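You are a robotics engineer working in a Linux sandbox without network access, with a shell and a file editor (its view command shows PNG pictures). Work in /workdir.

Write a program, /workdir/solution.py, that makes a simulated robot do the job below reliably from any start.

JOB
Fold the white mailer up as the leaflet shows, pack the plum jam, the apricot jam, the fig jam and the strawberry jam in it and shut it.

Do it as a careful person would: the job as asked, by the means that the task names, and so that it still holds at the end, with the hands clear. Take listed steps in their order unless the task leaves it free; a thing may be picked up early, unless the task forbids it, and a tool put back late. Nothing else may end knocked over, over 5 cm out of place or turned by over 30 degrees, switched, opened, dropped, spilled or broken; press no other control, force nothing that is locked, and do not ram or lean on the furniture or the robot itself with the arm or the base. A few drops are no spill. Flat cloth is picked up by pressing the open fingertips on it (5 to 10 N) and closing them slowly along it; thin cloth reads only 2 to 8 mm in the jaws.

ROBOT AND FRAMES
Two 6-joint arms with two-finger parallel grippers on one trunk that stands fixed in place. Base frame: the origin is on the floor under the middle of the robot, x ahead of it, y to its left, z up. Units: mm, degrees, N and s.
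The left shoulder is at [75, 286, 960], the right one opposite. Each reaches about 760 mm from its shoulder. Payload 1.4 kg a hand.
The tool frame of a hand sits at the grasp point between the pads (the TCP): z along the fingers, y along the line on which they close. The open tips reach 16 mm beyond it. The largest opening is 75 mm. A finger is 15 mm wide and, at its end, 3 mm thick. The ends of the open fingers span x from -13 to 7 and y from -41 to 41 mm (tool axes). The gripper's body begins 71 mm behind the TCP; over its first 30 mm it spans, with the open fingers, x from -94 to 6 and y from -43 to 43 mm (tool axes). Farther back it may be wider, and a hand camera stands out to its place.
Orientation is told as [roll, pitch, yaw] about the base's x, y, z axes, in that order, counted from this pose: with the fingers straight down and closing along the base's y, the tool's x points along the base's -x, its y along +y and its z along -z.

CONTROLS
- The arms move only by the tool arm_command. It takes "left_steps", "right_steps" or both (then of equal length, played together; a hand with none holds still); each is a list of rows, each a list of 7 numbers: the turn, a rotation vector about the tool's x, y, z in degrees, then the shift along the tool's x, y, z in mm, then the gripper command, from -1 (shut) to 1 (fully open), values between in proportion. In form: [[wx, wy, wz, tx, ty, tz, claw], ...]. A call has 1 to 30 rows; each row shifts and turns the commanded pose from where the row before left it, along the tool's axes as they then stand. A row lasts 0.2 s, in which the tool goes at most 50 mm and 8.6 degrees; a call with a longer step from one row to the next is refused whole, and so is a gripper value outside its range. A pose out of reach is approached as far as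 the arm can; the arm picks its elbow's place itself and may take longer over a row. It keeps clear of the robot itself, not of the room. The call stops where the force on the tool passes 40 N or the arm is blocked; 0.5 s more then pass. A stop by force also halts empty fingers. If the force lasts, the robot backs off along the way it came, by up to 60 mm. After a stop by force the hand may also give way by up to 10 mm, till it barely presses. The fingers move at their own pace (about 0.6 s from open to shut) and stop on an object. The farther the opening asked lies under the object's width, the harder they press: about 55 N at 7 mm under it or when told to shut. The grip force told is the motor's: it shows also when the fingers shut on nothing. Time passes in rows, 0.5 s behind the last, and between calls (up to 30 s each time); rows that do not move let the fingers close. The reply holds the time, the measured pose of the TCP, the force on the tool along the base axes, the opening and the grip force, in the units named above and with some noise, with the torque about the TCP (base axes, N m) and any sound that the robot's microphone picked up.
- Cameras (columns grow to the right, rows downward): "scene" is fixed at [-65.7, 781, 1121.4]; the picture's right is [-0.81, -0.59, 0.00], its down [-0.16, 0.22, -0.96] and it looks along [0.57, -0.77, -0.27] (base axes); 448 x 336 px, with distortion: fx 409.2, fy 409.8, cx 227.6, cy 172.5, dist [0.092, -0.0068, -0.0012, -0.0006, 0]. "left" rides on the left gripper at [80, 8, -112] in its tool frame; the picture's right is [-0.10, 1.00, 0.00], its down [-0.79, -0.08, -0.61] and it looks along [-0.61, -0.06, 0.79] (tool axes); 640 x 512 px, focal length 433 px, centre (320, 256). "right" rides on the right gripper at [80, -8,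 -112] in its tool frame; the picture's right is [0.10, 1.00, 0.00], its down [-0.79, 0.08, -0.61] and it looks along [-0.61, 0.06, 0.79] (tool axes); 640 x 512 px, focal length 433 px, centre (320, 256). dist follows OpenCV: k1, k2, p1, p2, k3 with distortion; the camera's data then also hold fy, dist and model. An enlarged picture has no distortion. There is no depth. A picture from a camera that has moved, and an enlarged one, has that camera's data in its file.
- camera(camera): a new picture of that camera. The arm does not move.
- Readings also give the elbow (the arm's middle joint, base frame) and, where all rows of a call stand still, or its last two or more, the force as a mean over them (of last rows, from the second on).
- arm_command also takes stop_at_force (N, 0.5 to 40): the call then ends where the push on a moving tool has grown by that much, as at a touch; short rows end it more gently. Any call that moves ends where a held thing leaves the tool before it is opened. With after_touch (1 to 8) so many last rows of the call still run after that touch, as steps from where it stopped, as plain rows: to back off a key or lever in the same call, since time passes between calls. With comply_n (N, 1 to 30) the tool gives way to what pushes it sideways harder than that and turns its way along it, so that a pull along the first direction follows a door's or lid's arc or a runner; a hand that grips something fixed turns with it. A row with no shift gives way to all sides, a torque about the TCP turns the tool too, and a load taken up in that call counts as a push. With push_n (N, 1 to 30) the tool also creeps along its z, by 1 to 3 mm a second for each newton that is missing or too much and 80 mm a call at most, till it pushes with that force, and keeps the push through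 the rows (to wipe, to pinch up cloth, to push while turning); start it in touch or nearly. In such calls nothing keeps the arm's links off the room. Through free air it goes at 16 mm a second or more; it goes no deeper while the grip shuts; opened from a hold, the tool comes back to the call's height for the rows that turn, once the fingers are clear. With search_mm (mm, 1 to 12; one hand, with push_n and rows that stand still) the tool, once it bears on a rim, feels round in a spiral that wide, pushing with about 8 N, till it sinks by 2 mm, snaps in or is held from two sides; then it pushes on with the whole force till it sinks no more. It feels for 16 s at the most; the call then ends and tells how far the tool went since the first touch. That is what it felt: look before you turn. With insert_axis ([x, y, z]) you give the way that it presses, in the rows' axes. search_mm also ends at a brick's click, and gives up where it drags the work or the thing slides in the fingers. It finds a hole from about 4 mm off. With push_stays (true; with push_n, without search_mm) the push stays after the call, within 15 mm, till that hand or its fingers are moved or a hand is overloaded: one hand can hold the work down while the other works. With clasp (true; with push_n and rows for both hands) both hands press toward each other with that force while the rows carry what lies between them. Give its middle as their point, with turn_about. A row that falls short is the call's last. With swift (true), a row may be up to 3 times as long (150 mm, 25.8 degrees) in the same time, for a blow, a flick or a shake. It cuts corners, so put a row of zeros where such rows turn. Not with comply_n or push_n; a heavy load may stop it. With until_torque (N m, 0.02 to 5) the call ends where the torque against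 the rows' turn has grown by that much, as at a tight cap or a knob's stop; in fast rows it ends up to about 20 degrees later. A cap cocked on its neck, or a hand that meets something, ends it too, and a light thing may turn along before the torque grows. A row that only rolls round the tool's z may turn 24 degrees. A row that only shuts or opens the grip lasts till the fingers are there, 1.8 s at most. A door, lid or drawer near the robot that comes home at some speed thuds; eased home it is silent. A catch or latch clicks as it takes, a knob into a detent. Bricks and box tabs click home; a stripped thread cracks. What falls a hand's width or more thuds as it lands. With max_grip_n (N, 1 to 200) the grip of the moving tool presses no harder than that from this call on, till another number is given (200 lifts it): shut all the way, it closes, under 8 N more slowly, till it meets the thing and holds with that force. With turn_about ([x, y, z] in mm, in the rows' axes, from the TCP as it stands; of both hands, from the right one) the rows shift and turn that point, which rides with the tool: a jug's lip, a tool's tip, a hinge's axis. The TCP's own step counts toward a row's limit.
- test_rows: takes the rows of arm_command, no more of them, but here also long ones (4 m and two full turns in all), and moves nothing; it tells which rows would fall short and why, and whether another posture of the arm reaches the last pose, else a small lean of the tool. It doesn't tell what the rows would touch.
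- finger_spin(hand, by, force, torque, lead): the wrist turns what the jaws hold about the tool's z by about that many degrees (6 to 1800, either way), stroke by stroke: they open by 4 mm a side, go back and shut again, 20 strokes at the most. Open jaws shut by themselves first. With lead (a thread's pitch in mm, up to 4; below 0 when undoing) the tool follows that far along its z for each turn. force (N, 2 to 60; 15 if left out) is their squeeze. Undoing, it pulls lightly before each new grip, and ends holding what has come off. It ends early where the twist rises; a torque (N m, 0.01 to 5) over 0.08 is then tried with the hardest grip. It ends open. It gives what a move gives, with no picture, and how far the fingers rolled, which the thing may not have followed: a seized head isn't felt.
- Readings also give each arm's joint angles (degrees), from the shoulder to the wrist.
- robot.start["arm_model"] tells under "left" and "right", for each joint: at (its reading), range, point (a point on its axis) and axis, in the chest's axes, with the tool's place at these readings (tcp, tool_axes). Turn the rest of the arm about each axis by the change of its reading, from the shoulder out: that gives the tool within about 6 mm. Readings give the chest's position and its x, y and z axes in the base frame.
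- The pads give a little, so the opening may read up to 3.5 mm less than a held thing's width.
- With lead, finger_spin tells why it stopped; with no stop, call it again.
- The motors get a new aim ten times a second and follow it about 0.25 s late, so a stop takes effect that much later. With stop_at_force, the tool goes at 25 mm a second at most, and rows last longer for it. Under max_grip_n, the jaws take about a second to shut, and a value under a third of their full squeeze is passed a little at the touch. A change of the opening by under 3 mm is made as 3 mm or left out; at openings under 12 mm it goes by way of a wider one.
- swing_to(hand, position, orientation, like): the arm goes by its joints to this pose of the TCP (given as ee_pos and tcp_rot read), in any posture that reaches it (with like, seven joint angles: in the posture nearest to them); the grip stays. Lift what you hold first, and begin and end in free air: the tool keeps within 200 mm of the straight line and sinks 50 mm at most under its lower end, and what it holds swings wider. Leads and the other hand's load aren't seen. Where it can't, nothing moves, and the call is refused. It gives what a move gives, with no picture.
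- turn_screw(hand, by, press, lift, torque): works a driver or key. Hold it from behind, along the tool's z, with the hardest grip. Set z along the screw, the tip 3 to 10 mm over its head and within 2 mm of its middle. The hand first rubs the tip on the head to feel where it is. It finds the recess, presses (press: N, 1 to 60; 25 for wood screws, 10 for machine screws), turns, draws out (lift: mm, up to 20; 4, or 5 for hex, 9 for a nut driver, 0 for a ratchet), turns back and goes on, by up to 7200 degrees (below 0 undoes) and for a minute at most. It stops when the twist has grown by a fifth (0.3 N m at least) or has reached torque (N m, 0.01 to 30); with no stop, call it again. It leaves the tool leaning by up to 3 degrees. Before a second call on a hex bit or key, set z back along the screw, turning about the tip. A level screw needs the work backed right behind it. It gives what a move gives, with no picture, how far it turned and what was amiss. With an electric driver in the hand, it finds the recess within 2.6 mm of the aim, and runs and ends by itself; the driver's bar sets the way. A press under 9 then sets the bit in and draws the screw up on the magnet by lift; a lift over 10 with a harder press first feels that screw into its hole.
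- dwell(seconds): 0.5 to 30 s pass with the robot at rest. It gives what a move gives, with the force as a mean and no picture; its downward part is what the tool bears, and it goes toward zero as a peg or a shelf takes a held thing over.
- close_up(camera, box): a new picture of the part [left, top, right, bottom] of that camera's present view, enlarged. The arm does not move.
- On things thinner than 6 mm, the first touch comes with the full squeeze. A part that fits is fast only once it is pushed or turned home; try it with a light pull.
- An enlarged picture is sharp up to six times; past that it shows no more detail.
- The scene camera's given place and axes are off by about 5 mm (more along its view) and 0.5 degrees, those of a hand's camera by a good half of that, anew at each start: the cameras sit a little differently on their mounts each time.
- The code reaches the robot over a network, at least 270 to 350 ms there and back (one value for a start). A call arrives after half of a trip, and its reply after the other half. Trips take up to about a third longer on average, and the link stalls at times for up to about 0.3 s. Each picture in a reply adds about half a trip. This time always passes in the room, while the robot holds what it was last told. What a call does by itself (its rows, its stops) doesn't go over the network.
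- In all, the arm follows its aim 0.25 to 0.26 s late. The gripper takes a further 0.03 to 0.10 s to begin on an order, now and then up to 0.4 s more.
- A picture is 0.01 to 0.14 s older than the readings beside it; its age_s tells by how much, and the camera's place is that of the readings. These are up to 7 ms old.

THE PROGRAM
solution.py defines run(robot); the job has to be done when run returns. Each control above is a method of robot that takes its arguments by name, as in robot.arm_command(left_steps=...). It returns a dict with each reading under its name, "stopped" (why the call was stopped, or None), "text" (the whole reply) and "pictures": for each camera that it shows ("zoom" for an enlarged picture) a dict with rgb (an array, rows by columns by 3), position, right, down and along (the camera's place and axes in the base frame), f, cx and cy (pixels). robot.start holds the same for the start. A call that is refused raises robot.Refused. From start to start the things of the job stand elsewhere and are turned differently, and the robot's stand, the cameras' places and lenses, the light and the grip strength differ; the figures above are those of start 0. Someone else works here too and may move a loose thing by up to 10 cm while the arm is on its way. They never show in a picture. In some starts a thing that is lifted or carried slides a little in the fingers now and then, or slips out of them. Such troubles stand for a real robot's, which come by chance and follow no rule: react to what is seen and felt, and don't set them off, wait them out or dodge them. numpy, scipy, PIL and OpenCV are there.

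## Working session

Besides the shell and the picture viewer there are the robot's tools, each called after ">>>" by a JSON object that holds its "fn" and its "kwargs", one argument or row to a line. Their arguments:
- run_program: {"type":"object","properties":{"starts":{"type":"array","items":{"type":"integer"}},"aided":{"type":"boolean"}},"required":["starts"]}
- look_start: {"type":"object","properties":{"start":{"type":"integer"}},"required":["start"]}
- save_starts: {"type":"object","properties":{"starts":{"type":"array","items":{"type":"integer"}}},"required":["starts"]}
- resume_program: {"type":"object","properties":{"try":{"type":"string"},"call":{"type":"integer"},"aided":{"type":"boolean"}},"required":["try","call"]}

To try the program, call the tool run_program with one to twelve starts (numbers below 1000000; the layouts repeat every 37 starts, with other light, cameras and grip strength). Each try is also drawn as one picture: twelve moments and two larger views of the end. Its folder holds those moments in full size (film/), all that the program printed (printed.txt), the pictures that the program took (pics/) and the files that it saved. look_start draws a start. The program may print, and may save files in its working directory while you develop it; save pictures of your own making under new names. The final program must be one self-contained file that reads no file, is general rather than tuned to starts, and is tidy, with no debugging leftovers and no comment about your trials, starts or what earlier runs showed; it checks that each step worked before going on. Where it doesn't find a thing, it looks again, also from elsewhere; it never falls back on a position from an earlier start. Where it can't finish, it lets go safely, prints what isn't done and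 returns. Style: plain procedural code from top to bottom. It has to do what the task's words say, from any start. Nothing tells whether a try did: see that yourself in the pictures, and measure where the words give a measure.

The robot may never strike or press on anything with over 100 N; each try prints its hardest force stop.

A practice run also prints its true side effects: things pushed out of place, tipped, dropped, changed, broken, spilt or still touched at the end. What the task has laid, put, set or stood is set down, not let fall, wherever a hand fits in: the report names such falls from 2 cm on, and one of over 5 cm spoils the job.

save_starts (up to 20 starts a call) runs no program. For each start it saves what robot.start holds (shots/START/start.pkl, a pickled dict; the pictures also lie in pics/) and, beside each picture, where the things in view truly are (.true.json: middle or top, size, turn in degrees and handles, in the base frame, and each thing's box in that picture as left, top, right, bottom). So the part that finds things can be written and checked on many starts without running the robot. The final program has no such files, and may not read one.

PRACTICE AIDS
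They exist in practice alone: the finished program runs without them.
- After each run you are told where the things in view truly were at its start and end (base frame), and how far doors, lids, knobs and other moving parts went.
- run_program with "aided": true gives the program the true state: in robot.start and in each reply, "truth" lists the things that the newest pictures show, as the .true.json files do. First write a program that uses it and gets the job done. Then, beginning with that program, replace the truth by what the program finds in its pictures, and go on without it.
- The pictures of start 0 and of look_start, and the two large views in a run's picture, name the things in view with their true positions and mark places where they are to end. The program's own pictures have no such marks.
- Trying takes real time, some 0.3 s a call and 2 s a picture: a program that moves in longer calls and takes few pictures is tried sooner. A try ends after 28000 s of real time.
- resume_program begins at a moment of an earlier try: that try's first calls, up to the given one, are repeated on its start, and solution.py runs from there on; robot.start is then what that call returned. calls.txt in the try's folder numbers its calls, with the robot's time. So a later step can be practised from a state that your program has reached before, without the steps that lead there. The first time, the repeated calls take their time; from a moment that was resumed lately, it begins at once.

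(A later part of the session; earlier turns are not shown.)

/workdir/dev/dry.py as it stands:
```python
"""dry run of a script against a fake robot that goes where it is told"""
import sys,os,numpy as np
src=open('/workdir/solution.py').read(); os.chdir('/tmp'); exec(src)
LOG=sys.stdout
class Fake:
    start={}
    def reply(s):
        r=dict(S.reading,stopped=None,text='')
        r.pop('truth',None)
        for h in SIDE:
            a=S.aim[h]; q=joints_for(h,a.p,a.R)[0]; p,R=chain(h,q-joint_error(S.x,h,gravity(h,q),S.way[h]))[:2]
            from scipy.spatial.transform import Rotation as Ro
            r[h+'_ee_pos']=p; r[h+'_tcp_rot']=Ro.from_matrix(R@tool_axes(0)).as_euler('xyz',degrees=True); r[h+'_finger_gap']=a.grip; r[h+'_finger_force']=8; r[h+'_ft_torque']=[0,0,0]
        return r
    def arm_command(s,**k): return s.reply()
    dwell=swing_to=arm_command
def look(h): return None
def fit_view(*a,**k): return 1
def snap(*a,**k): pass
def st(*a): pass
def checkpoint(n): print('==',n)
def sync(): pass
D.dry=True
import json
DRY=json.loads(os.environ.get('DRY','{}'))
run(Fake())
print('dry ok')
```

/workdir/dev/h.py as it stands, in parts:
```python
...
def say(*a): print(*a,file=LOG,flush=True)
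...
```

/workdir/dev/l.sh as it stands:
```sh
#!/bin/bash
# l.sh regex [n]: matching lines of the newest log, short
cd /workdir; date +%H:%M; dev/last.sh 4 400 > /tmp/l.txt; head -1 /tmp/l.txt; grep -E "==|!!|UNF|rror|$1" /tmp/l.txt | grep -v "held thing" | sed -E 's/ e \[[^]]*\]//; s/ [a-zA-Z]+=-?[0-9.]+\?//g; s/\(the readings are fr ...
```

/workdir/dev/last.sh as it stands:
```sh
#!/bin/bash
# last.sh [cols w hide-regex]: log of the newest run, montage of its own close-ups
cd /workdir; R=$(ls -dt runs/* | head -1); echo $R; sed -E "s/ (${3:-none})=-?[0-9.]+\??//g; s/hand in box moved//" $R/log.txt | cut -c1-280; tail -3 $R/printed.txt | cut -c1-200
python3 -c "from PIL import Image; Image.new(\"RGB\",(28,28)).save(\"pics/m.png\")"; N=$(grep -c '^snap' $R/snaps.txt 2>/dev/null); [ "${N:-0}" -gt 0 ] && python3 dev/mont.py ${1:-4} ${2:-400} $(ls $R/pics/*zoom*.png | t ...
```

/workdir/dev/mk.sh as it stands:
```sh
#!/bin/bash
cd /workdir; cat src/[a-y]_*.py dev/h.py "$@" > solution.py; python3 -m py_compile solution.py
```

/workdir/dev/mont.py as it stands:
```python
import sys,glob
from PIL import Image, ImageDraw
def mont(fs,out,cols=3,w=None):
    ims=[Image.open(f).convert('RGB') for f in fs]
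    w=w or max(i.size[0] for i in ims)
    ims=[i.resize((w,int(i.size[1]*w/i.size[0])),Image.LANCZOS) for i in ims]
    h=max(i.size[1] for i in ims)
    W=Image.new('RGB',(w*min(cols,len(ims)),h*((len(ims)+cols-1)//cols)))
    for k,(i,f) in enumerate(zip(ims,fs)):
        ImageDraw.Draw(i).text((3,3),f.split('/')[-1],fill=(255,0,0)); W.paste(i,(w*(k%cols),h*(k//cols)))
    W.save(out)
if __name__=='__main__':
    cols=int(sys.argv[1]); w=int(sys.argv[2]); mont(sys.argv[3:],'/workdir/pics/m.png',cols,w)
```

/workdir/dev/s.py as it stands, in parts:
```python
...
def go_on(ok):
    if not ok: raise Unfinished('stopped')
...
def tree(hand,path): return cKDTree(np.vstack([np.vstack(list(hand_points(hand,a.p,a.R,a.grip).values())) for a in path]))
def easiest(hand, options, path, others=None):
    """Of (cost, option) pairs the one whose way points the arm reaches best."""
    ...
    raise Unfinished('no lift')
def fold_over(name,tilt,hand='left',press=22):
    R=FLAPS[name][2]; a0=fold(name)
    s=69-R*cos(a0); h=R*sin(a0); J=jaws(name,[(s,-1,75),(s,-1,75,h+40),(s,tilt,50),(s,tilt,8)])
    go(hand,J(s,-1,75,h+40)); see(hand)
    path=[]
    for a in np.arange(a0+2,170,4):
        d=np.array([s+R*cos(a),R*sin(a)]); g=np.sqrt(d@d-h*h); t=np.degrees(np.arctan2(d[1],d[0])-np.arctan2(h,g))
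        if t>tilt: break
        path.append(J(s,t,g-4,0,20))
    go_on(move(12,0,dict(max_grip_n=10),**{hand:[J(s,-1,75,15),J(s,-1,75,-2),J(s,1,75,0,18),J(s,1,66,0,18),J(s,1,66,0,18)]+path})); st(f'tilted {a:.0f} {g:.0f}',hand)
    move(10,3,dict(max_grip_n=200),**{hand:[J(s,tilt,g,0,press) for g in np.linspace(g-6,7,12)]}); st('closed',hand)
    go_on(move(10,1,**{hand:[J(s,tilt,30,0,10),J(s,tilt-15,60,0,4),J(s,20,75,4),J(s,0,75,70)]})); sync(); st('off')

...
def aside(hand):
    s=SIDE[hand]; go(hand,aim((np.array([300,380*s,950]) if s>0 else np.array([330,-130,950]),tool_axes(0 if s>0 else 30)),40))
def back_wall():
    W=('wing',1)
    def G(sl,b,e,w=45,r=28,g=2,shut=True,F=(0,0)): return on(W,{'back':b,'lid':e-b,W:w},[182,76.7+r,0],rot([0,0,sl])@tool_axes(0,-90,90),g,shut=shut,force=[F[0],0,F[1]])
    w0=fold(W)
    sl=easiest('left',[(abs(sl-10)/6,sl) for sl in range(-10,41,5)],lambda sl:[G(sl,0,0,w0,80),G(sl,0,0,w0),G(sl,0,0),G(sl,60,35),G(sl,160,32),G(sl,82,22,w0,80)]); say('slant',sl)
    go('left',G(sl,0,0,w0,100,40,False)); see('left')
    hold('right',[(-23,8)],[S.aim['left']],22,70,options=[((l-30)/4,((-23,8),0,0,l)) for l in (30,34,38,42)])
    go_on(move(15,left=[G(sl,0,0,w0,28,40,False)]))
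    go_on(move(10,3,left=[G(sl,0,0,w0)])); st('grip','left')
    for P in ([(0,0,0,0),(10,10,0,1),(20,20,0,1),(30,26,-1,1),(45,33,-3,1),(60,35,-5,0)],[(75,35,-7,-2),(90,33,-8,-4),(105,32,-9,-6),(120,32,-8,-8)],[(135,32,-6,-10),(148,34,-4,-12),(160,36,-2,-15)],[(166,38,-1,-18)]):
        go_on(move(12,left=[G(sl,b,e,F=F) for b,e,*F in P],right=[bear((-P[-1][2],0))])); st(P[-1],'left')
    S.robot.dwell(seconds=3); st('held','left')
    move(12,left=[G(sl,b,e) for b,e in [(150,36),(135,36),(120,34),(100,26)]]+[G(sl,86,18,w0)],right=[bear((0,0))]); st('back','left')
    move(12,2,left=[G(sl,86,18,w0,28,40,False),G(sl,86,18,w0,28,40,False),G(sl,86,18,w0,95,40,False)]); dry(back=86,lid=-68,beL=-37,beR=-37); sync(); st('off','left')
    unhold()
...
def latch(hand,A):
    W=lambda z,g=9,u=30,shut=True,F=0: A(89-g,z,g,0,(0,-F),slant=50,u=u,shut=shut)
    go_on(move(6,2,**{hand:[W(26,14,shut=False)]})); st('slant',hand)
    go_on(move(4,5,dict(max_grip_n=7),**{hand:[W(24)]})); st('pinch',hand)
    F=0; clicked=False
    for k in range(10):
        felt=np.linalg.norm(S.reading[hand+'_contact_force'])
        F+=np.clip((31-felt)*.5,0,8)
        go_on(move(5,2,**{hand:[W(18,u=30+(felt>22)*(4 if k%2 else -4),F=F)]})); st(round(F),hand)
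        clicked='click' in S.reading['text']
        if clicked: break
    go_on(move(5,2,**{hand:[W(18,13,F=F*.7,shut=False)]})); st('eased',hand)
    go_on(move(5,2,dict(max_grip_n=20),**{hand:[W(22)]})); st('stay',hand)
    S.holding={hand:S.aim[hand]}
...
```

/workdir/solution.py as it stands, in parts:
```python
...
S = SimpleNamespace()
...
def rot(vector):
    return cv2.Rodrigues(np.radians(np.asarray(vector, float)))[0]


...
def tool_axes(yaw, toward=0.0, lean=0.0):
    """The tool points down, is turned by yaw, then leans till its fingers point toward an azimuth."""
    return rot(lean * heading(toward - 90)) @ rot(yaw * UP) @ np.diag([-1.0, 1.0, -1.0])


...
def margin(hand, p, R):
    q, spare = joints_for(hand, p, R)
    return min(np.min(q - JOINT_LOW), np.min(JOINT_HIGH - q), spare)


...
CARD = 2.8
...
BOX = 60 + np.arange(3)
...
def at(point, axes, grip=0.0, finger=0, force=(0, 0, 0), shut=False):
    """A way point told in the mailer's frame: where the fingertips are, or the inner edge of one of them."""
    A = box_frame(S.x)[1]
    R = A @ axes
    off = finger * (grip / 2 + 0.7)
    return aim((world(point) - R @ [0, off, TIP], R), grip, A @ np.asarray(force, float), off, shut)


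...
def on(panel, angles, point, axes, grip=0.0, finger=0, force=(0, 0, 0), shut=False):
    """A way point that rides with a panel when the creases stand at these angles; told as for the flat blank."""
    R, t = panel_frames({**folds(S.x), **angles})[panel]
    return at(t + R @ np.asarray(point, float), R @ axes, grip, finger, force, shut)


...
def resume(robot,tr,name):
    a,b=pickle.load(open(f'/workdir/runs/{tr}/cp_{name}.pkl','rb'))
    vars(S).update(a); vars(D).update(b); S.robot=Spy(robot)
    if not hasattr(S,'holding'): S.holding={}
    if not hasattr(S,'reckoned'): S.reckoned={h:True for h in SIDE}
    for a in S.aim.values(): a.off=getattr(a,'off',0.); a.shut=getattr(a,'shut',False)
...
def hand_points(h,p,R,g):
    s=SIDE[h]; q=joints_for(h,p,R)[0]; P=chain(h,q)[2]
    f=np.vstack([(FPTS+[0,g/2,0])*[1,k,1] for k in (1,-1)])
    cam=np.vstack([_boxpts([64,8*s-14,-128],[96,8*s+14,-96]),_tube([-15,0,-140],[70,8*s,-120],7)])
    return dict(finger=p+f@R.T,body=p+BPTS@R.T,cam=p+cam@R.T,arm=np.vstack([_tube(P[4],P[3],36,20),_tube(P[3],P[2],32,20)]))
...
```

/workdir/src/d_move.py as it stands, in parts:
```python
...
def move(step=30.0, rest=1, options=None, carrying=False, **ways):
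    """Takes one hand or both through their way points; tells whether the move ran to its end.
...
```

```bash
cd /workdir; tail -32 runs/071*/log.txt | cut -c1-330; ls runs/071*/pics | tail -12; python3 dev/mont.py 3 500 $(ls runs/071*/pics/*zoom*.png | tail -6)
```

```text
   near 385 {'r tray': -13}
386 above r [-26.2  29.6 106.4] e [-2.5 -2.4  1.1] F [-3.7  0.4 -1.7] g 44.0 32 front=89.8 feR=89.5 iR=100.4 tR=78.8 oR=89.7 feL=89.5? oL=89.6 back=90.4 beR=89.5? tL=87.3 beL=89.6? iL=92.0 wL=82.6 lid=-79.7? wR=90.8? tuck=101.2? B[401.  94.  51.]
387 fit r 0.74 hand in box moved [-0.4 -0.8  0.5] box [399.6 102.6  51.6] true [401.  94.  51.]
388 low r [-26.6  31.7  29.7] e [-2.9 -0.3  0.4] F [ 0.3 -0.1 -0.4] g 44.0 32 front=89.8 feR=89.5 iR=100.4 tR=78.8 oR=89.7 feL=89.5 oL=89.6 back=90.4 beR=89.5? tL=87.3 beL=89.6? iL=92.0 wL=82.6? lid=-79.7? wR=90.8? tuck=101.2? B[401.  94.  51.]
389 down r [-27.6  31.8  26.2] e [-3.8 -0.2  2.9] F [-1.3 -0.6 13.7] g 44.0 32 front=89.8 feR=89.5 iR=100.4 tR=78.8 oR=89.7 feL=89.5 oL=89.6 back=90.3 beR=89.5? tL=87.3 beL=89.6? iL=92.0 wL=82.6? lid=-79.7? wR=90.8? tuck=101.2? B[401.  94.  51.]
391 off front=89.8 feR=89.5 iR=100.4 tR=78.8 oR=89.7 feL=89.5 oL=89.6 back=90.3 beR=89.5? tL=87.3 beL=89.6? iL=92.0 wL=82.6? lid=-79.7? wR=90.8? tuck=101.2? B[401.  94.  51.]
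{'plu': [28.0, 25.0, 26.0], 'apr': [-28.0, 25.0, 26.0], 'fig': [-190.0, -281.0, 29.0], 'str': [25.0, -38.0, 26.0]}
   easiest (22, 0) margin 40 room 36
   near 393 {'r tray': 1}
393 around r [-191.5 -280.9   30.1] e [-1.8  0.6  1.6] F [-0.7 -0.2  0.8] g 64.4 0 front=89.8? feR=89.5 iR=100.4 tR=78.8 oR=89.7 feL=89.5? oL=89.6 back=90.3? beR=89.5? tL=87.3 beL=89.6? iL=92.0 wL=82.6 lid=-79.7? wR=90.8? tuck=101.2 B[401.  94.  51.]
   near 394 {'r tray': -9}
394 grip r [-191.1 -281.2   28.7] e [-1.5  0.3  0.2] F [ 0.6 -0.9  5.3] g 43.4 33 front=89.8? feR=89.5 iR=100.4 tR=78.8 oR=89.7 feL=89.5? oL=89.6 back=90.3? beR=89.5? tL=87.3 beL=89.6? iL=92.0 wL=82.6 lid=-79.7? wR=90.8? tuck=101.2 B[401.  94.  51.]
   near 395 {'r tray': -13}
396 above r [-25.8 -30.6 107. ] e [-2.   1.4  1.8] F [-3.9 -0.1 -1.2] g 43.4 33 front=89.8 feR=89.5 iR=100.4 tR=78.8 oR=89.7 feL=89.5 oL=89.6? back=90.3 beR=89.5 tL=87.3 beL=89.6? iL=92.0 wL=82.6? lid=-79.7? wR=90.8? tuck=101.2? B[401.  94.  51.]
397 fit r 0.72 hand in box moved [-0.1  1.6  0.6] box [400.7 101.8  51.7] true [401.  94.  51.]
398 low r [-26.7 -30.9  30.2] e [-3.   1.1  0.9] F [-0.8  1.2 -0.6] g 43.4 33 front=89.8 feR=89.5 iR=100.4 tR=78.8 oR=89.7 feL=89.5? oL=89.6 back=90.3 beR=89.5 tL=87.3 beL=89.6? iL=92.0 wL=82.6? lid=-79.7? wR=90.8? tuck=101.2? B[401.  94.  51.]
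399 down r [-26.9 -30.4  26.8] e [-3.2  1.6  3.6] F [-1.8  0.6 14.3] g 43.4 33 front=89.8 feR=89.5 iR=100.4 tR=78.8 oR=89.7 feL=89.5? oL=89.6 back=90.3 beR=89.5 tL=87.3 beL=89.6? iL=92.0 wL=82.6? lid=-79.7? wR=90.8? tuck=101.2? B[401.  94.  51.]
401 off front=89.8 feR=89.5 iR=100.4 tR=78.8 oR=89.7 feL=89.5? oL=89.6 back=90.3 beR=89.5 tL=87.3 beL=89.6? iL=92.0 wL=82.6? lid=-79.7? wR=90.8? tuck=101.2? B[401.  94.  51.]
{'plu': [28.0, 27.0, 26.0], 'apr': [-28.0, 26.0, 26.0], 'fig': [-27.0, -37.0, 26.0], 'str': [25.0, -36.0, 26.0]}
== checkpoint jars call 405
   easiest (-1, -40, 0) margin 26 room 12
407 fit l 0.67 hand in box moved [-1.7 -2.4  3.3] box [400.  104.1  51.6] true [401.  94.  51.]
408 hook l [116.9   0.2  93.9] e [-5.1  0.2 -0.3] F [ 2.4 -1.4 -0.8] g 75.0 0 front=89.8? feR=89.5? iR=100.4 tR=78.8 oR=89.7? feL=89.5? oL=89.6 back=90.4 beR=89.5? tL=87.3 beL=89.6? iL=92.0 wL=82.6 lid=-77.4 wR=90.8 tuck=101.2 B[401.  94.  51.]
409 50 l [ 80.6   2.  154.2] e [-4.8  2.   0.2] F [ 2.6 -1.6 -0.5] g 75.0 0 front=89.8? feR=89.5? iR=100.4 tR=78.8 oR=89.7? feL=89.5? oL=89.6 back=90.4 beR=89.5? tL=87.3 beL=89.6? iL=92.0 wL=82.6 lid=-39.9 wR=90.8 tuck=101.2 B[401.  94.  51.]
410 90 l [ 18.1   3.5 162.4] e [-6.2  3.5 -0.3] F [ 2.4 -1.1  0.4] g 75.0 0 front=89.8 feR=89.5? iR=100.4? tR=78.8 oR=89.7? feL=89.5? oL=89.6 back=90.9 beR=89.5? tL=87.3 beL=89.6? iL=92.0 wL=82.6 lid=2.0 wR=90.8 tuck=101.2 B[401.  94.  51.]
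412 132 l [-32.4   3.9 113.7] e [-4.6  3.9 -2.6] F [0.1 0.3 1.6] g 75.0 0 front=89.8 feR=89.5? iR=100.4? tR=78.8 oR=89.7? feL=89.5? oL=89.6 back=90.9 beR=89.5? tL=87.3 beL=89.6? iL=92.0 wL=88.0 lid=44.1 wR=90.8 tuck=101.2 B[401.  94.  51.]
414 142 l [-23.8   3.3 102.6] e [-6.5  3.3 -4.3] F [0.3 1.2 3. ] g 37.0 1 front=89.8 feR=89.5? iR=100.4? tR=78.7 oR=89.7? feL=89.5? oL=89.6 back=91.2 beR=89.5? tL=87.2 beL=89.6? iL=92.1 wL=88.3 lid=55.6 wR=90.8 tuck=122.0 B[400.  94.  51.]
416 158 l [-29.3   3.1  83.9] e [-0.3  3.1 -0.7] F [-2.2  5.3  9.8] g 40.9 4 front=89.8 feR=89.5? iR=100.4? tR=78.7 oR=89.7? feL=89.5? oL=89.6 back=91.2 beR=89.5? tL=87.2 beL=89.6? iL=92.1 wL=88.5 lid=67.2 wR=90.8 tuck=116.9 B[400.  94.  51.]
418 175 l [-73.3  11.8  59.7] e [-1.4 11.8 -8.9] F [ 1.8 -0.1  2.4] g 73.4 1 front=89.4 feR=89.5 iR=100.4? tR=78.7 oR=89.7? feL=89.5? oL=89.6 back=91.2? beR=89.5? tL=87.2 beL=89.6? iL=92.1 wL=89.0 lid=90.6 wR=90.8 tuck=98.7 B[400.  93.  52.]
419 181 l [-71.1  14.3  51.1] e [ 4.3 14.3 -7.8] F [-3.5  8.6 25. ] g 73.4 0 front=89.4 feR=89.5 iR=100.4? tR=78.7 oR=89.7? feL=89.5? oL=89.6 back=91.2? beR=89.5? tL=87.2 beL=89.6? iL=92.1 wL=89.1 lid=91.5 wR=90.8 tuck=97.8 B[400.  93.  52.]
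422 off l [-74.6   0.9 130.6] e [0.8 0.9 0. ] F [ 0.2 -0.5 -1.8] g 73.4 0 front=89.4 feR=89.5 iR=100.4? tR=78.7 oR=89.7? feL=89.5? oL=89.6 back=91.2? beR=89.5? tL=87.2 beL=89.6? iL=92.1 wL=88.0 lid=40.9 wR=90.8 tuck=102.6 B[400.  93.  52.]
== checkpoint shut call 423
486_zoom.json
486_zoom.png
488_zoom.json
488_zoom.png
490_zoom.json
490_zoom.png
492_zoom.json
492_zoom.png
495_zoom.json
495_zoom.png
498_zoom.json
498_zoom.png
```

View /workdir/pics/m.png

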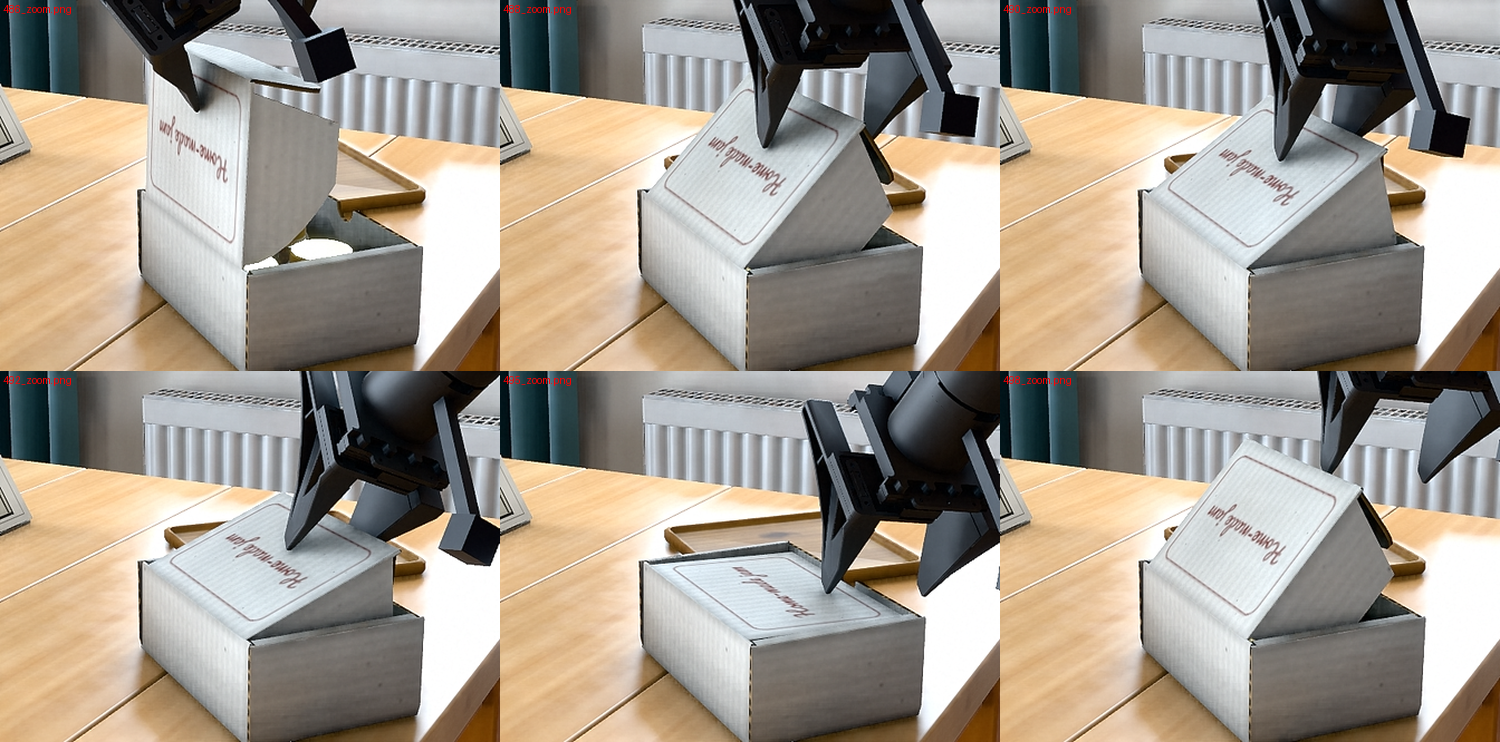

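```bash
cd /workdir; cat dev/e10.py; sed -E 's/ e \[[^]]*\]//; s/ [a-zA-Z]+=-?[0-9.]+\?//g' runs/073*/log.txt | cut -c1-250 | head -75 | tail -62
```

```text
def run(robot):
    resume(robot,'072_start35','s'); sync()
    try:
        lift_flat('tuck',54); dry(tuck=25); fold_over('tuck',36); dry(tuck=74)
        lift_flat('front',54); dry(front=25); fold_over('front',54); dry(front=74); checkpoint('t')
        drag(('wing',1),(390,160,22)); front_wall(); back_wall(); checkpoint('back')
        drag('front',(395,200,0)); ears('left'); ears('right'); checkpoint('ears')
        B,keys=roll_plan('right'); off=draw_walls('left',tree('right',keys)); roll_over('right',B); dry(oR=90,tR=60,iR=120); checkpoint('rolled'); latch('right',B); dry(oR=90,tR=90,iR=90); off(); sync()
        A,_=roll_plan('left'); roll_over('left',A); latch('left',A); dry(oL=90,tL=90,iL=90); let_go('right',B); park('right'); let_go('left',A); sync(); checkpoint('box')
        drag('front',(400,100,52)); aside('left')
        for n,spot in (('plum',(29,32)),('strawberry',(29,-32)),('apricot',(-22,32)),('fig',(-22,-32))):
            pack_jar(np.array(D.T[n+' jam']['centre'][:2]),spot)
        park('right'); checkpoint('jars'); shut_lid(); checkpoint('shut')
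    except Unfinished as e: say('UNFINISHED',e)
119 closed l [233.5  32.8  30.4] F [-3.  -0.7 13.5] g 21.8 12 wL=89 wR=93 tuck=89 B[353. 169.  61.]
120 off wL=89 wR=93 tuck=53 B[353. 160.  62.]
   easiest (1, 0) margin 29 room 27
front option (1, 0)
123 fit l 0.97 hand in box moved [ 3.7 -2.  -0.4] box [352.4 167.4  62. ] true [353. 160.  62.]
124 down l [-90.  -29.6  -2. ] F [-3.8 -2.4 15.9] g 67.2 0 iR=20 B[353. 160.  62.]
  try -2.6 16 67.2 62.4
125 13 l [-86.9 -29.7   6.5] F [-2.5 -1.5 11.8] g 62.4 6 front=14 iR=20 B[353. 160.  62.]
126 top l [-56.9 -33.6   0.1] F [-2.7  2.1  5.3] g 0.0 27 iR=20 B[356. 160.  62.]
127 off iR=20 B[357. 164.  62.]
129 fit l 0.97 hand in box moved [ 1.3 -1.  -0.3] box [355.4 171.2  61.6] true [357. 164.  62.]
130 down l [-91.8 -29.6  -2.5] F [-0.4 -1.1 18.1] g 68.6 0 iR=20 B[357. 164.  62.]
  try -4 16 68.6 60.5
131 13 l [-90.3 -29.9   5.6] F [-2.8 -1.8 12.4] g 60.5 8 front=13 iR=20 B[355. 162.  62.]
132 top l [-76.4 -29.8  22.7] F [-5.6  0.4 16.8] g 59.1 10 front=56 iR=20 B[356. 162.  62.]
133 off front=27 iR=20 B[357. 164.  61.]
   easiest (1, 5) margin 34 room 6
front option (1, 5)
135 fit l 0.84 hand in box moved [-1.1  0.9 -0.5] box [355.4 172.5  61.3] true [357. 164.  61.]
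   !! 137 stopped in row 6 (left hand): the held thing left the tool; the commanded pose is now the measured one
138 tilted 91 58 l [-63.  -30.7  20.9] F [-4.2 -0.9 14.6] g 53.8 8 front=76 iR=20 B[361. 172.  62.]
139 closed l [-42.7 -29.7   0.3] F [-1.3 -0.  20.6] g 5.6 0 front=138 feR=-7 iR=20 feL=-7 B[360. 172.  63.]
140 off front=74 iR=20 B[359. 170.  63.]
== checkpoint t call 140
   easiest (-1, -10) margin 23 room 92
drag (-1, -10)
143 fit l 0.75 hand in box moved [-3.4  0.8  1.3] box [360.7 181.   63.4] true [359. 170.  63.]
145 grip l [185.8  78.   19.7] F [ 0.  -0.3 -0.5] g 2.5 50 iL=20 wL=90 wR=93 tuck=52 B[360. 170.  63.]
146 dragged l [ 182.5 -102.5   23.7] F [-1.6  2.5 -0.2] g 2.2 31 iL=20 wL=89 wR=93 tuck=52 B[389. 148.  22.] tilt1 z774.0
147 off iL=20 wL=89 wR=93 tuck=52 B[389. 148.  22.]
   easiest (90, 0, 25) margin 45 room 65
   easiest ((85, 50), -34, -54, 10) margin 36 room 12
149 hold l [80.5 52.7 -1.5] F [ 1.8 -0.3 19.2] g 0.0 36 front=74 iL=20 wL=89 wR=93 B[389. 148.  22.]
153 fit r 0.57 hand in box moved [-4.  -0.2  2.2] box [393.8 162.5  23.7] true [389. 148.  22.]
154 135 r [-28.4 -26.   34.9] F [-6.9 -1.   4.1] g 0.0 35 front=137 feR=-2 feL=-2 wL=89 B[389. 148.  22.]
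155 (145, 6) r [-25.3 -26.5  30.1] F [-8.2 -0.9  9.1] g 0.0 34 front=143 feR=-12 feL=-12 wL=89 B[389. 148.  22.]
156 (153, 8) r [-23.2 -26.7  25.2] F [-10.7   0.   14.7] g 0.0 35 front=148 feR=-23 feL=-23 wL=89 B[389. 148.  22.]
157 (160, 10) r [-21.9 -26.7  21.1] F [-9.9  1.1 20. ] g 0.0 34 front=151 feR=-34 feL=-34 wL=89 B[389. 148.  22.]
158 (163, 13) r [-19.8 -26.7  16.4] F [-7.4  1.2 18.4] g 0.0 35 front=158 feR=-57 feL=-57 wL=89 B[389. 148.  22.]
159 (163, 16) r [-18.4 -26.8  12.4] F [-8.6  1.  16.5] g 0.0 35 front=162 feR=-76 feL=-76 wL=89 B[389. 148.  22.]
160 held r [-18.4 -26.8  12.4] F [-8.6  1.  16.5] g 0.0 35 front=162 feR=-77 feL=-77 wL=89 B[390. 148.  22.]
161 off front=97 feR=-43 feL=-43 iL=20 wL=89 B[390. 148.  22.]
   easiest 10 margin 18 room 37
slant 10
165 fit l 0.97 hand in box moved [4.  7.1 1.3] box [392.8 157.7  22.9] true [390. 148.  22.]
   easiest ((-23, 8), 0, 0, 30) margin 36 room 32
167 hold r [-31.3   3.6  -4.9] F [-2.7  0.1 26.2] g 70.0 0 front=84 feR=-43 feL=-43 wL=89 tuck=52 B[389. 148.  22.]
169 grip l [180.2  77.6  26.2] F [ 3.1 -1.7  3.1] g 2.2 50 front=84 feR=-43 feL=-43 wL=88 tuck=52 B[389. 148.  22.]
170 (60, 35, -5, 0) l [126.5  95.  102.5] F [ 6.8 -1.8 -3.8] g 2.2 51 front=84 feR=-43 feL=-43 back=52 wL=46 lid=-14 tuck=52 B[389. 148.  22.]
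171 (120, 32, -8, -8) l [56.6 97.6 96.2] F [3.6 0.3 3.4] g 2.2 50 front=84 feR=-43 feL=-43 back=126 wL=44 lid=-94 tuck=52 B[390. 149.  23.]
172 (160, 36, -2, -15) l [33.  99.7 72.3] F [ 1.7  8.5 19.4] g 2.2 50 front=84 feR=-43 feL=-43 back=151 beL=-38 iL=20 wL=43 lid=-116 B[390. 149.  23.]
173 (166, 38, -1, -18) l [ 27.3 100.   63.3] F [-1.4  9.9 23.1] g 2.2 50 front=84 feL=-43 back=161 beL=-72 iL=20 wL=44 lid=-125 wR=93 B[390. 149.  23.]
174 held l [ 27.3 100.   63.3] F [-1.4  9.9 23.1] g 2.2 50 front=84 feL=-43 back=161 beL=-72 iL=20 wL=44 lid=-125 wR=93 B[390. 149.  23.]
   !! 175 left hand out of reach, approached as far as the arm can: row 22 (row 22: the arm would meet the other arm; short by 2.0 mm and 4.0 degrees)
175 back l [108.3  78.  106.7] F [-1.7  0.5 -6.5] g 2.2 50 front=84 feR=-43 feL=-43 back=89 beL=-40 wL=85 lid=-72 tuck=52 B[392. 149.  22.]
   !! 177 left hand out of reach, approached as far as the arm can: row 1 (row 1: the arm would meet the other arm; short by 8.0 mm and 6.0 degrees)
   !! 177 stopped in row 2 (right hand): the force on the tool passed its limit at 40 N (the readings are from after the stop); the commanded pose is now the measured one [0.9, -0.9, 0.6] [-0.7, -1.4, 8.9]
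177 off l [106.8  77.9 107.6] F [ 0.5 -1.2  0.6] g 40.0 0 front=84 feR=-43 feL=-43 back=86 beL=-40 wL=85 lid=-71 tuck=52 B[392. 149.  22.]
   near 178 {'hands': 12}
== checkpoint back call 180
   easiest (1, 0) margin 29 room 97
drag (1, 0)
```

```bash
cd /workdir; cat > /tmp/t1.py <<'EOF'
import sys,os,numpy as np
src=open('/workdir/solution.py').read(); os.chdir('/tmp'); exec(src)
LOG=sys.stdout
resume(type('R',(),dict(start={}))(),'073_start35','t')
S.x[BOX]=392,158,22
W=('wing',1)
def G(sl,b,e,w=45,r=28,g=2,shut=True,F=(0,0)): return on(W,{'back':b,'lid':e-b,W:w},[182,76.7+r,0],rot([0,0,sl])@tool_axes(0,-90,90),g,shut=shut,force=[F[0],0,F[1]])
for lean in (30,38):
  H=at([-23,8,CARD],tool_axes(0,0,lean),70); T=tree('right',[H])
  for sl in (0,10,20,30):
    print(lean,sl,[ (k,round(T.query(np.vstack(list(hand_points('left',a.p,a.R,a.grip).values())))[0].min()),round(margin('left',a.p,a.R))) for k,a in (('60',G(sl,60,35)),('120',G(sl,120,32)),('166',G(sl,166,38)),('100',G(sl,100,26)),('end18',G(sl,86,18,88)),('end8',G(sl,86,8,88)),('up18',G(sl,86,18,88,95,40)),('up8',G(sl,86,8,88,95,40)),('end8w70',G(sl,86,8,70)))])
EOF
python3 /tmp/t1.py 2>&1 | tail; dev/mk.sh dev/s.py dev/e10.py; python3 /tmp/t1.py
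```

```text
Traceback (most recent call last):
  File "/tmp/t1.py", line 9, in <module>
    H=at([-23,8,CARD],tool_axes(0,0,lean),70); T=tree('right',[H])
                                                 ^^^^
NameError: name 'tree' is not defined. Did you mean: 'True'?
30 0 [('60', 104, 46), ('120', 60, 40), ('166', 46, 23), ('100', 82, 46), ('end18', 51, 44), ('end8', 58, 31), ('up18', 66, 31), ('up8', 92, 18), ('end8w70', 82, 42)]
30 10 [('60', 91, 40), ('120', 58, 28), ('166', 45, 13), ('100', 79, 39), ('end18', 35, 58), ('end8', 41, 45), ('up18', 52, 44), ('up8', 73, 32), ('end8w70', 61, 57)]
30 20 [('60', 77, 29), ('120', 54, 17), ('166', 45, 4), ('100', 72, 28), ('end18', 16, 56), ('end8', 24, 59), ('up18', 41, 57), ('up8', 56, 45), ('end8w70', 42, 57)]
30 30 [('60', 66, 18), ('120', 49, 9), ('166', 44, -29), ('100', 59, 18), ('end18', 6, 45), ('end8', 6, 56), ('up18', 34, 51), ('up8', 44, 59), ('end8w70', 29, 46)]
38 0 [('60', 105, 46), ('120', 72, 40), ('166', 53, 23), ('100', 96, 46), ('end18', 46, 44), ('end8', 61, 31), ('up18', 87, 31), ('up8', 111, 18), ('end8w70', 85, 42)]
38 10 [('60', 92, 40), ('120', 67, 28), ('166', 51, 13), ('100', 90, 39), ('end18', 30, 58), ('end8', 39, 45), ('up18', 67, 44), ('up8', 95, 32), ('end8w70', 67, 57)]
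38 20 [('60', 79, 29), ('120', 61, 17), ('166', 49, 4), ('100', 76, 28), ('end18', 10, 56), ('end8', 24, 59), ('up18', 53, 57), ('up8', 76, 45), ('end8w70', 45, 57)]
38 30 [('60', 68, 18), ('120', 53, 9), ('166', 46, -29), ('100', 60, 18), ('end18', 6, 45), ('end8', 8, 56), ('up18', 43, 51), ('up8', 57, 59), ('end8w70', 30, 46)]
```

```bash
cd /workdir; python3 - <<'EOF'
s=open('dev/s.py').read()
s=s.replace("""    sl=easiest('left',[(abs(sl-10)/6,sl) for sl in range(-10,41,5)],lambda sl:[G(sl,0,0,w0,80),G(sl,0,0,w0),G(sl,0,0),G(sl,60,35),G(sl,160,32),G(sl,82,22,w0,80)]); say('slant',sl)""","    sl=0")
s=s.replace("""[(150,36),(135,36),(120,34),(100,26)]]+[G(sl,86,18,w0)]""","""[(150,36),(135,36),(120,32),(100,22)]]+[G(sl,86,11,w0)]""")
s=s.replace("G(sl,86,18,w0,28,40,False),G(sl,86,18,w0,28,40,False),G(sl,86,18,w0,95,40,False)","G(sl,86,11,w0,28,40,False),G(sl,86,11,w0,28,40,False),G(sl,86,11,w0,95,40,False)")
s=s.replace("def fold_over(name,tilt,hand='left',press=22):","def fold_over(name,tilt,hand='left',press=17):")
s=s.replace("""    go_on(move(5,2,dict(max_grip_n=20),**{hand:[W(22)]})); st('stay',hand)""","""    go_on(move(5,2,**{hand:[W(22,9,shut=False)]})); st('stay',hand)""")
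s=s.replace("""    go_on(move(4,5,dict(max_grip_n=7),**{hand:[W(24)]})); st('pinch',hand)""","""    go_on(move(4,5,dict(max_grip_n=200),**{hand:[W(24)]})); st('pinch',hand)""")
s=s.replace("W=lambda z,g=9,u=30,shut=True,F=0: A(89-g","W=lambda z,g=9,u=30,shut=False,F=0: A(89-g")
s=s.replace("np.array([330,-130,950])","np.array([330,-200,950])")
open('dev/s.py','w').write(s)
s=open('dev/e10.py').read().replace("fold_over('tuck',36)","fold_over('tuck',54)")
open('dev/e10.py','w').write(s)
EOF
dev/mk.sh dev/s.py dev/e10.py; python3 dev/dry.py | grep -v easiest | cut -c1-150 | tail -40
```

```text
tuck option (-1, 0)
  try -2.6 16 61.0 60.839092525629916
tuck option (-1, -5)
front option (1, 0)
  try -2.6 16 67.5 67.3374208445177
front option (1, 5)
== t
drag (-1, -10)
   margin left [528.5 301.  887.1] (array([-2.2, 71.1, 13.8, 94.8, 89.2, 19.8]), np.float64(3.588741139992635e-05))
UNFINISHED the left arm cannot reach where it has to go
dry ok
```

```bash
cd /workdir; python3 - <<'EOF'
s=open('dev/s.py').read()
s=s.replace("    sl=0\n","    sl=10\n")
s=s.replace("[G(sl,86,11,w0)]","[G(sl,86,11,68)]")
s=s.replace("G(sl,86,11,w0,28,40,False),G(sl,86,11,w0,28,40,False),G(sl,86,11,w0,95,40,False)","G(sl,86,11,72,28,44,False),G(sl,86,11,72,28,44,False),G(sl,86,11,76,95,44,False)")
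open('dev/s.py','w').write(s)
EOF
dev/mk.sh dev/s.py dev/e10.py; python3 dev/dry.py | grep -v easiest | cut -c1-150 | tail -40
```

```text
   near 240 {'r body-tR': 4}
   near 241 {'r body-tR': 4}
   near 242 {'r body-tR': 4}
   near 243 {'r body-tR': 4}
   near 244 {'r body-tR': 4}
   near 245 {'r body-tR': 4}
   near 246 {'r body-tR': 4}
   near 247 {'r body-tR': 4}
   near 248 {'r body-tR': 4}
   near 249 {'r body-tR': 4}
   near 250 {'r body-tR': 4}
   near 251 {'r body-tR': 4}
   near 252 {'r body-tR': 4}
   near 253 {'r body-tR': 4}
   near 254 {'r body-tR': 4}
   near 255 {'r body-tR': 4}
   near 256 {'l body-tL': 4, 'r body-tR': 4}
   near 257 {'l body-tL': 4}
   near 259 {'l body-tL': 4}
== box
drag (1, 0)
   near 268 {'r tray': 1}
   near 269 {'r tray': -9}
   near 270 {'r tray': -9}
{'plu': [-104.0, -204.0, 29.0], 'apr': [-184.0, -198.0, 29.0], 'fig': [-190.0, -278.0, 29.0], 'str': [-110.0, -284.0, 29.0]}
   near 277 {'r tray': 1}
   near 278 {'r tray': -9}
   near 279 {'r tray': -9}
{'plu': [-104.0, -204.0, 29.0], 'apr': [-184.0, -198.0, 29.0], 'fig': [-190.0, -278.0, 29.0], 'str': [-110.0, -284.0, 29.0]}
   near 286 {'r tray': 1}
   near 287 {'r tray': -9}
   near 288 {'r tray': -9}
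{'plu': [-104.0, -204.0, 29.0], 'apr': [-184.0, -198.0, 29.0], 'fig': [-190.0, -278.0, 29.0], 'str': [-110.0, -284.0, 29.0]}
   near 295 {'r tray': 1}
   near 296 {'r tray': -9}
   near 297 {'r tray': -9}
{'plu': [-104.0, -204.0, 29.0], 'apr': [-184.0, -198.0, 29.0], 'fig': [-190.0, -278.0, 29.0], 'str': [-110.0, -284.0, 29.0]}
== jars
== shut
dry ok
```

>>> {"fn": "resume_program", "kwargs": {
  "try": "072_start35",
  "call": 108,
  "aided": true
}}

```text
start 35: the program ran to its end; ended at 772 s after 152 calls; force stops 1, the hardest at 40 N; side effects: jam box right inner is still touched; jam box front is still touched; jam box right front ear is still touched; picture: runs/075_start35/film.png
truly, at the start (base frame, mm): white mailer middle [388.0, 149.0, 771.0], turned -86.0 degrees; plum jam middle [497.0, -108.0, 799.0], turned -120.0 degrees; white mailer inside top [392.0, 149.0, 773.0], turned -86.0 degrees; apricot jam middle [443.0, -167.0, 799.0], turned -144.0 degrees; fig jam middle [502.0, -221.0, 799.0], turned -120.0 degrees; strawberry jam middle [556.0, -162.0, 799.0], turned -144.0 degrees; white mailer front wall middle [300.0, 142.0, 771.0], turned to 0.0 degrees (shut 90.0, open 0.0); white mailer right front ear middle [309.0, 32.0, 771.0], turned to -0.0 degrees (shut 90.0, open 0.0); white mailer right inner wall middle [402.0, -40.0, 771.0], turned to 0.0 degrees (shut 90.0, open 0.0); white mailer right wall top middle [400.0, -6.0, 771.0], turned to 0.0 degrees (shut 90.0, open 0.0); white mailer right outer wall middle [397.0, 29.0, 771.0], turned to -0.0 degrees (shut 90.0, open 0.0); jam tray middle [499.0, -164.0, 776.0], turned -132.0 degrees; white mailer left front ear middle [293.0, 252.0, 771.0],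 turned to -0.0 degrees (shut 90.0, open 0.0); white mailer left outer wall middle [379.0, 268.0, 771.0], turned to -0.0 degrees (shut 90.0, open 0.0); white mailer back wall middle [477.0, 155.0, 771.0], turned to -0.0 degrees (shut 90.0, open 0.0); white mailer right back ear middle [484.0, 45.0, 771.0], turned to 0.0 degrees (shut 90.0, open 0.0)
truly, at the end (base frame, mm): white mailer middle [412.0, 194.0, 772.0], turned -80.0 degrees; apricot jam middle [443.0, -167.0, 799.0], turned -144.0 degrees; white mailer right outer wall middle [427.0, 107.0, 803.0], turned to 90.0 degrees (shut 90.0, open 0.0); white mailer right inner wall middle [425.0, 116.0, 807.0], turned to 117.1 degrees (shut 90.0, open 0.0); white mailer right front ear middle [390.0, 104.0, 805.0], turned to 89.6 degrees (shut 90.0, open 0.0); white mailer right wall top middle [426.0, 110.0, 836.0], turned to 56.7 degrees (shut 90.0, open 0.0); white mailer left back ear middle [429.0, 282.0, 802.0], turned to 91.8 degrees (shut 90.0, open 0.0); white mailer left front ear middle [359.0, 278.0, 805.0], turned to 74.6 degrees (shut 90.0, open 0.0); white mailer left outer wall middle [391.0, 312.0, 772.0], turned to 0.7 degrees (shut 90.0, open 0.0); white mailer front wall middle [351.0, 184.0, 802.0], turned to 81.2 degrees (shut 90.0, open 0.0); white mailer left wall top middle [386.0, 347.0, 772.0], turned to -1.0 degrees (shut 90.0, open 0.0); white mailer back wall middle [469.0, 204.0, 803.0], turned to 89.5 degrees (shut 90.0, open 0.0); white mailer left lid wing middle [502.0, 296.0, 871.0], turned to 69.4 degrees (shut 90.0, open 0.0); white mailer left inner wall middle [380.0, 379.0, 781.0], turned to 17.6 degrees (shut 90.0, open 0.0); white mailer lid middle [522.0, 213.0,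 849.0], turned to -74.1 degrees (shut 90.0, open 0.0); white mailer right lid wing middle [530.0, 137.0, 872.0], turned to 92.3 degrees (shut 90.0, open 0.0)
truly, parts that move: white mailer front wall turns from 90 (shut) to 0 (open) degrees: 0 at the start, 0 to 162.4 on the way, 81.2 at the end; white mailer right front ear turns from 90 (shut) to 0 (open) degrees: -0 at the start, -77 to 167.9 on the way, 89.6 at the end; white mailer right inner wall turns from 90 (shut) to 0 (open) degrees: 0 at the start, 0 to 126.7 on the way, 117.1 at the end; white mailer right wall top turns from 90 (shut) to 0 (open) degrees: 0 at the start, -0.1 to 61.5 on the way, 56.7 at the end; white mailer right outer wall turns from 90 (shut) to 0 (open) degrees: -0 at the start, -0 to 90.4 on the way, 90 at the end; white mailer left front ear turns from 90 (shut) to 0 (open) degrees: -0 at the start, -77 to 166.5 on the way, 74.6 at the end; white mailer left outer wall turns from 90 (shut) to 0 (open) degrees: -0 at the start, -1 to 0.7 on the way, 0.7 at the end; white mailer back wall turns from 90 (shut) to 0 (open) degrees: -0 at the start, -0.1 to 160.5 on the way, 89.5 at the end
```

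```bash
cd /workdir; dev/l.sh 'off|closed|tilted|near|pinch|slant|straddle|over|landed|drawn|^[0-9]+ [0-9]+ r' 90
```

```text
21:00
runs/075_start35
114 off wL=89 wR=93 B[355. 171.  61.]
120 off wL=89 wR=93 tuck=28 B[356. 170.  61.]
125 tilted 99 51 l [226.5  33.6  19.5] F [ 5.1  0.4 16.5] g 48.2 6 iL=21 wL=89 wR=93 tuck=79 B[349. 156.  62.]
127 closed l [214.3  33.6   4.2] F [ 1.6 -0.7 14.5] g 7.3 0 iL=21 wL=89 wR=93 tuck=146 B[349. 171.  60.]
128 off iL=21 wL=89 wR=93 tuck=79 B[350. 172.  59.]
135 off front=26 iR=20 B[351. 173.  59.]
140 tilted 91 58 l [-62.  -31.   21.1] F [-5.   0.6 11.4] g 54.6 3 front=76 iR=20 B[356. 181.  61.]
141 closed l [-44.8 -28.3   1.8] F [-3.1 -0.2 15.2] g 6.2 0 front=139 feR=-8 iR=20 feL=-8 B[350. 177.  63.]
142 off front=74 iR=20 B[350. 177.  63.]
== checkpoint t call 142
149 off iL=20 wL=89 wR=93 tuck=79 B[388. 150.  22.]
156 135 r [-29.3 -25.2  34.3] F [-7.6 -2.7  3.6] g 0.0 36 front=137 feR=-2 feL=-2 wL=89 B[388. 150.  22.]
163 off front=97 feR=-43 feL=-43 iL=20 wL=89 B[389. 150.  22.]
179 off l [102.9  98.5 166.9] F [-0.8  0.4 -1.9] g 44.2 0 front=84 feR=-42 feL=-42 back=84 beL=-39 wL=69 tuck=78 B[390. 151.  22.]
== checkpoint back call 181
187 off front=90 feR=-42 feL=-42 back=82 beR=-42 lid=-74 wR=92 B[394. 190.   0.]
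198 pinch l [-55.5  58.9  37.1] F [ 1.6 -0.4 -0.7] g 10.9 1 front=84 feR=-42 iR=19 feL=166 back=82 iL=20 B[395. 190.   0.]
199 off front=84 feR=-42 iR=19 feL=92 back=82 iL=17 B[395. 190.   0.]
206 pinch l [57.1 61.4 38.3] F [-2.2  3.8  1.5] g 11.5 19 front=84 feR=-42 feL=92 back=89 beL=172 wL=69 lid=-74 B[394. 190.   0.]
207 off front=84 feR=-42 iR=19 back=82 beL=95 iL=17 wL=69 B[394. 190.   0.]
217 45 r [ -50.7 -106.6   13.5] F [-0.6 -1.4  0.4] g 43.7 0 front=92 feR=56 iR=19 feL=75 back=82 beL=89 B[395. 190.   0.]
218 90 r [-46.6 -69.5  47.3] F [-1.3 -2.2  0.7] g 53.8 1 front=86 feR=113 feL=75 back=82 beL=89 iL=17 B[395. 190.   0.]
219 133 r [-66.2 -49.   41.9] F [-0.6 -1.4  1.9] g 38.1 0 front=78 feR=155 feL=75 back=82 beL=89 iL=17 B[395. 190.   0.]
220 pinch r [-56.2 -51.7  39.6] F [2.2 2.4 0.1] g 11.2 1 front=86 feR=168 feL=75 back=82 beL=89 iL=17 B[395. 190.   0.]
221 off front=85 feR=92 iR=19 feL=75 back=82 beL=89 iL=17 B[395. 190.   0.]
   near 224 {'r tray': -11}
   near 225 {'r tray': 2}
225 45 r [  52.3 -117.6    7.7] F [ 3.2 -1.5  4.1] g 43.4 0 front=85 feR=92 iR=19 feL=75 beR=45 beL=89 B[394. 190.   0.]
226 90 r [ 52.2 -86.1  35.5] F [ 2.5  0.8 -0.9] g 52.4 0 front=85 feR=92 feL=75 beR=108 beL=89 wR=92 B[394. 191.   0.]
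227 133 r [ 72.  -61.8  45.6] F [-2.3 -4.5 -0.3] g 38.6 0 front=85 feR=92 feL=75 back=68 beR=137 beL=88 wR=92 B[398. 193.   3.]
228 pinch r [ 68.9 -61.2  41.5] F [ 1.1 -4.   5.9] g 11.5 6 front=85 feR=92 feL=75 back=86 beR=172 beL=88 wR=92 B[401. 196.   5.]
229 off front=85 iR=19 feL=75 back=85 beR=96 beL=88 iL=18 B[401. 196.   5.]
== checkpoint ears call 232
234 landed l [-1.1 65.2 60.9] F [-2.1  0.7  4.8] g 63.8 0 front=85 feL=75 back=86 beR=96 beL=93 iL=18 wL=69 lid=-75 B[401. 196.   5.]
235 drawn l [-1.2 66.4 54.5] F [-2.1  1.8 16.7] g 43.4 0 front=85 feL=75 back=92 beR=96 beL=91 iL=18 wL=69 lid=-75 B[401. 196.   6.]
242 over r [  1.5 -74.   32.9] F [-2.4 -3.4  1.7] g 22.1 1 front=85 feR=91 iR=120 tR=36 oR=90 feL=75 back=92 beR=94 beL=92 B[401. 196.   5.]
243 straddle r [  2.  -79.7  30.5] F [0.7 1.5 8.6] g 13.7 7 front=85 feR=90 iR=127 tR=43 oR=90 feL=75 back=92 beR=90 beL=92 B[401. 196.   5.]
== checkpoint rolled call 243
246 slant r [ 26.3 -83.   21.6] F [-0.5 -0.2 -0.8] g 13.7 3 front=85 feR=90 iR=123 tR=51 oR=90 feL=75 beR=90 beL=90 B[409. 193.  10.]
   near 247 {'r body-tR': 4}
249 pinch r [ 26.3 -84.6  20.6] F [-1.9  0.1 -0.4] g 8.4 50 front=85 feR=90 iR=121 tR=59 oR=90 feL=75 beR=90 beL=91 B[410. 195.  10.]
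   near 250 {'r body-tR': -1}
250 8 r [ 24.5 -84.5  15.6] F [-3.1 -1.1 13.6] g 8.4 49 front=85 feR=90 iR=121 tR=59 oR=90 feL=75 beR=90 beL=91 B[411. 195.   9.]
   near 251 {'r body-tR': -1}
251 16 r [ 22.6 -86.1  12.6] F [-3.   0.3 20.2] g 8.4 50 front=85 feR=90 iR=120 tR=59 oR=90 feL=75 beR=90 beL=91 B[411. 195.   9.]
   near 252 {'r body-tR': -1}
252 21 r [ 20.8 -87.6   9.5] F [-2.9 -0.  24.8] g 8.4 50 front=85 feR=90 iR=120 tR=60 oR=90 feL=75 beR=90 beL=91 B[411. 195.   9.]
   near 253 {'r body-tR': -1}
253 24 r [ 19.9 -89.7   4.5] F [-6.2 -1.  25.5] g 8.4 50 front=85 feR=90 iR=120 tR=60 oR=90 feL=75 beR=90 beL=91 B[411. 195.   9.]
   near 254 {'r body-tR': -1}
254 27 r [ 17.5 -85.9   7.2] F [ 4.5  3.7 24.4] g 8.4 50 front=85 feR=90 iR=120 tR=60 oR=90 feL=75 beR=90 beL=91 B[411. 195.   9.]
   near 255 {'r body-tR': -1}
255 30 r [ 18.9 -89.9   2. ] F [-7.5 -2.3 28.9] g 8.4 50 front=85 feR=90 iR=119 tR=61 oR=90 feL=75 beR=90 beL=91 B[411. 195.   9.]
   near 256 {'r body-tR': -1}
256 30 r [ 15.9 -86.7   4. ] F [ 7.1  3.6 22.9] g 8.4 50 front=85 feR=90 iR=119 tR=60 oR=90 feL=75 beR=90 beL=91 B[411. 195.   9.]
   near 257 {'r body-tR': -1}
257 34 r [ 18.  -90.2   0.7] F [-5.9 -2.  31.7] g 8.4 50 front=85 feR=90 iR=119 tR=61 oR=90 feL=75 beR=90 beL=91 B[411. 195.   9.]
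   near 258 {'r body-tR': -1}
258 34 r [ 14.8 -86.9   1.5] F [ 5.2  1.7 27. ] g 8.4 50 front=85 feR=90 iR=119 tR=61 oR=90 feL=75 beR=90 beL=91 B[411. 195.   9.]
   near 259 {'r body-tR': -1}
259 35 r [ 17.5 -90.2  -0.1] F [-7.4 -2.4 35.9] g 8.4 50 front=85 feR=90 iR=118 tR=62 oR=90 feL=75 beR=90 beL=91 B[411. 195.   9.]
   near 260 {'r body-tR': -1, 'r body-iR': -1}
   !! 260 stopped in row 2 (right hand): the force on the tool passed its limit at 40 N  [-0.7, -0.5, 0.2] [-1.7, -3.0, 13.0]
UNFINISHED stopped
```

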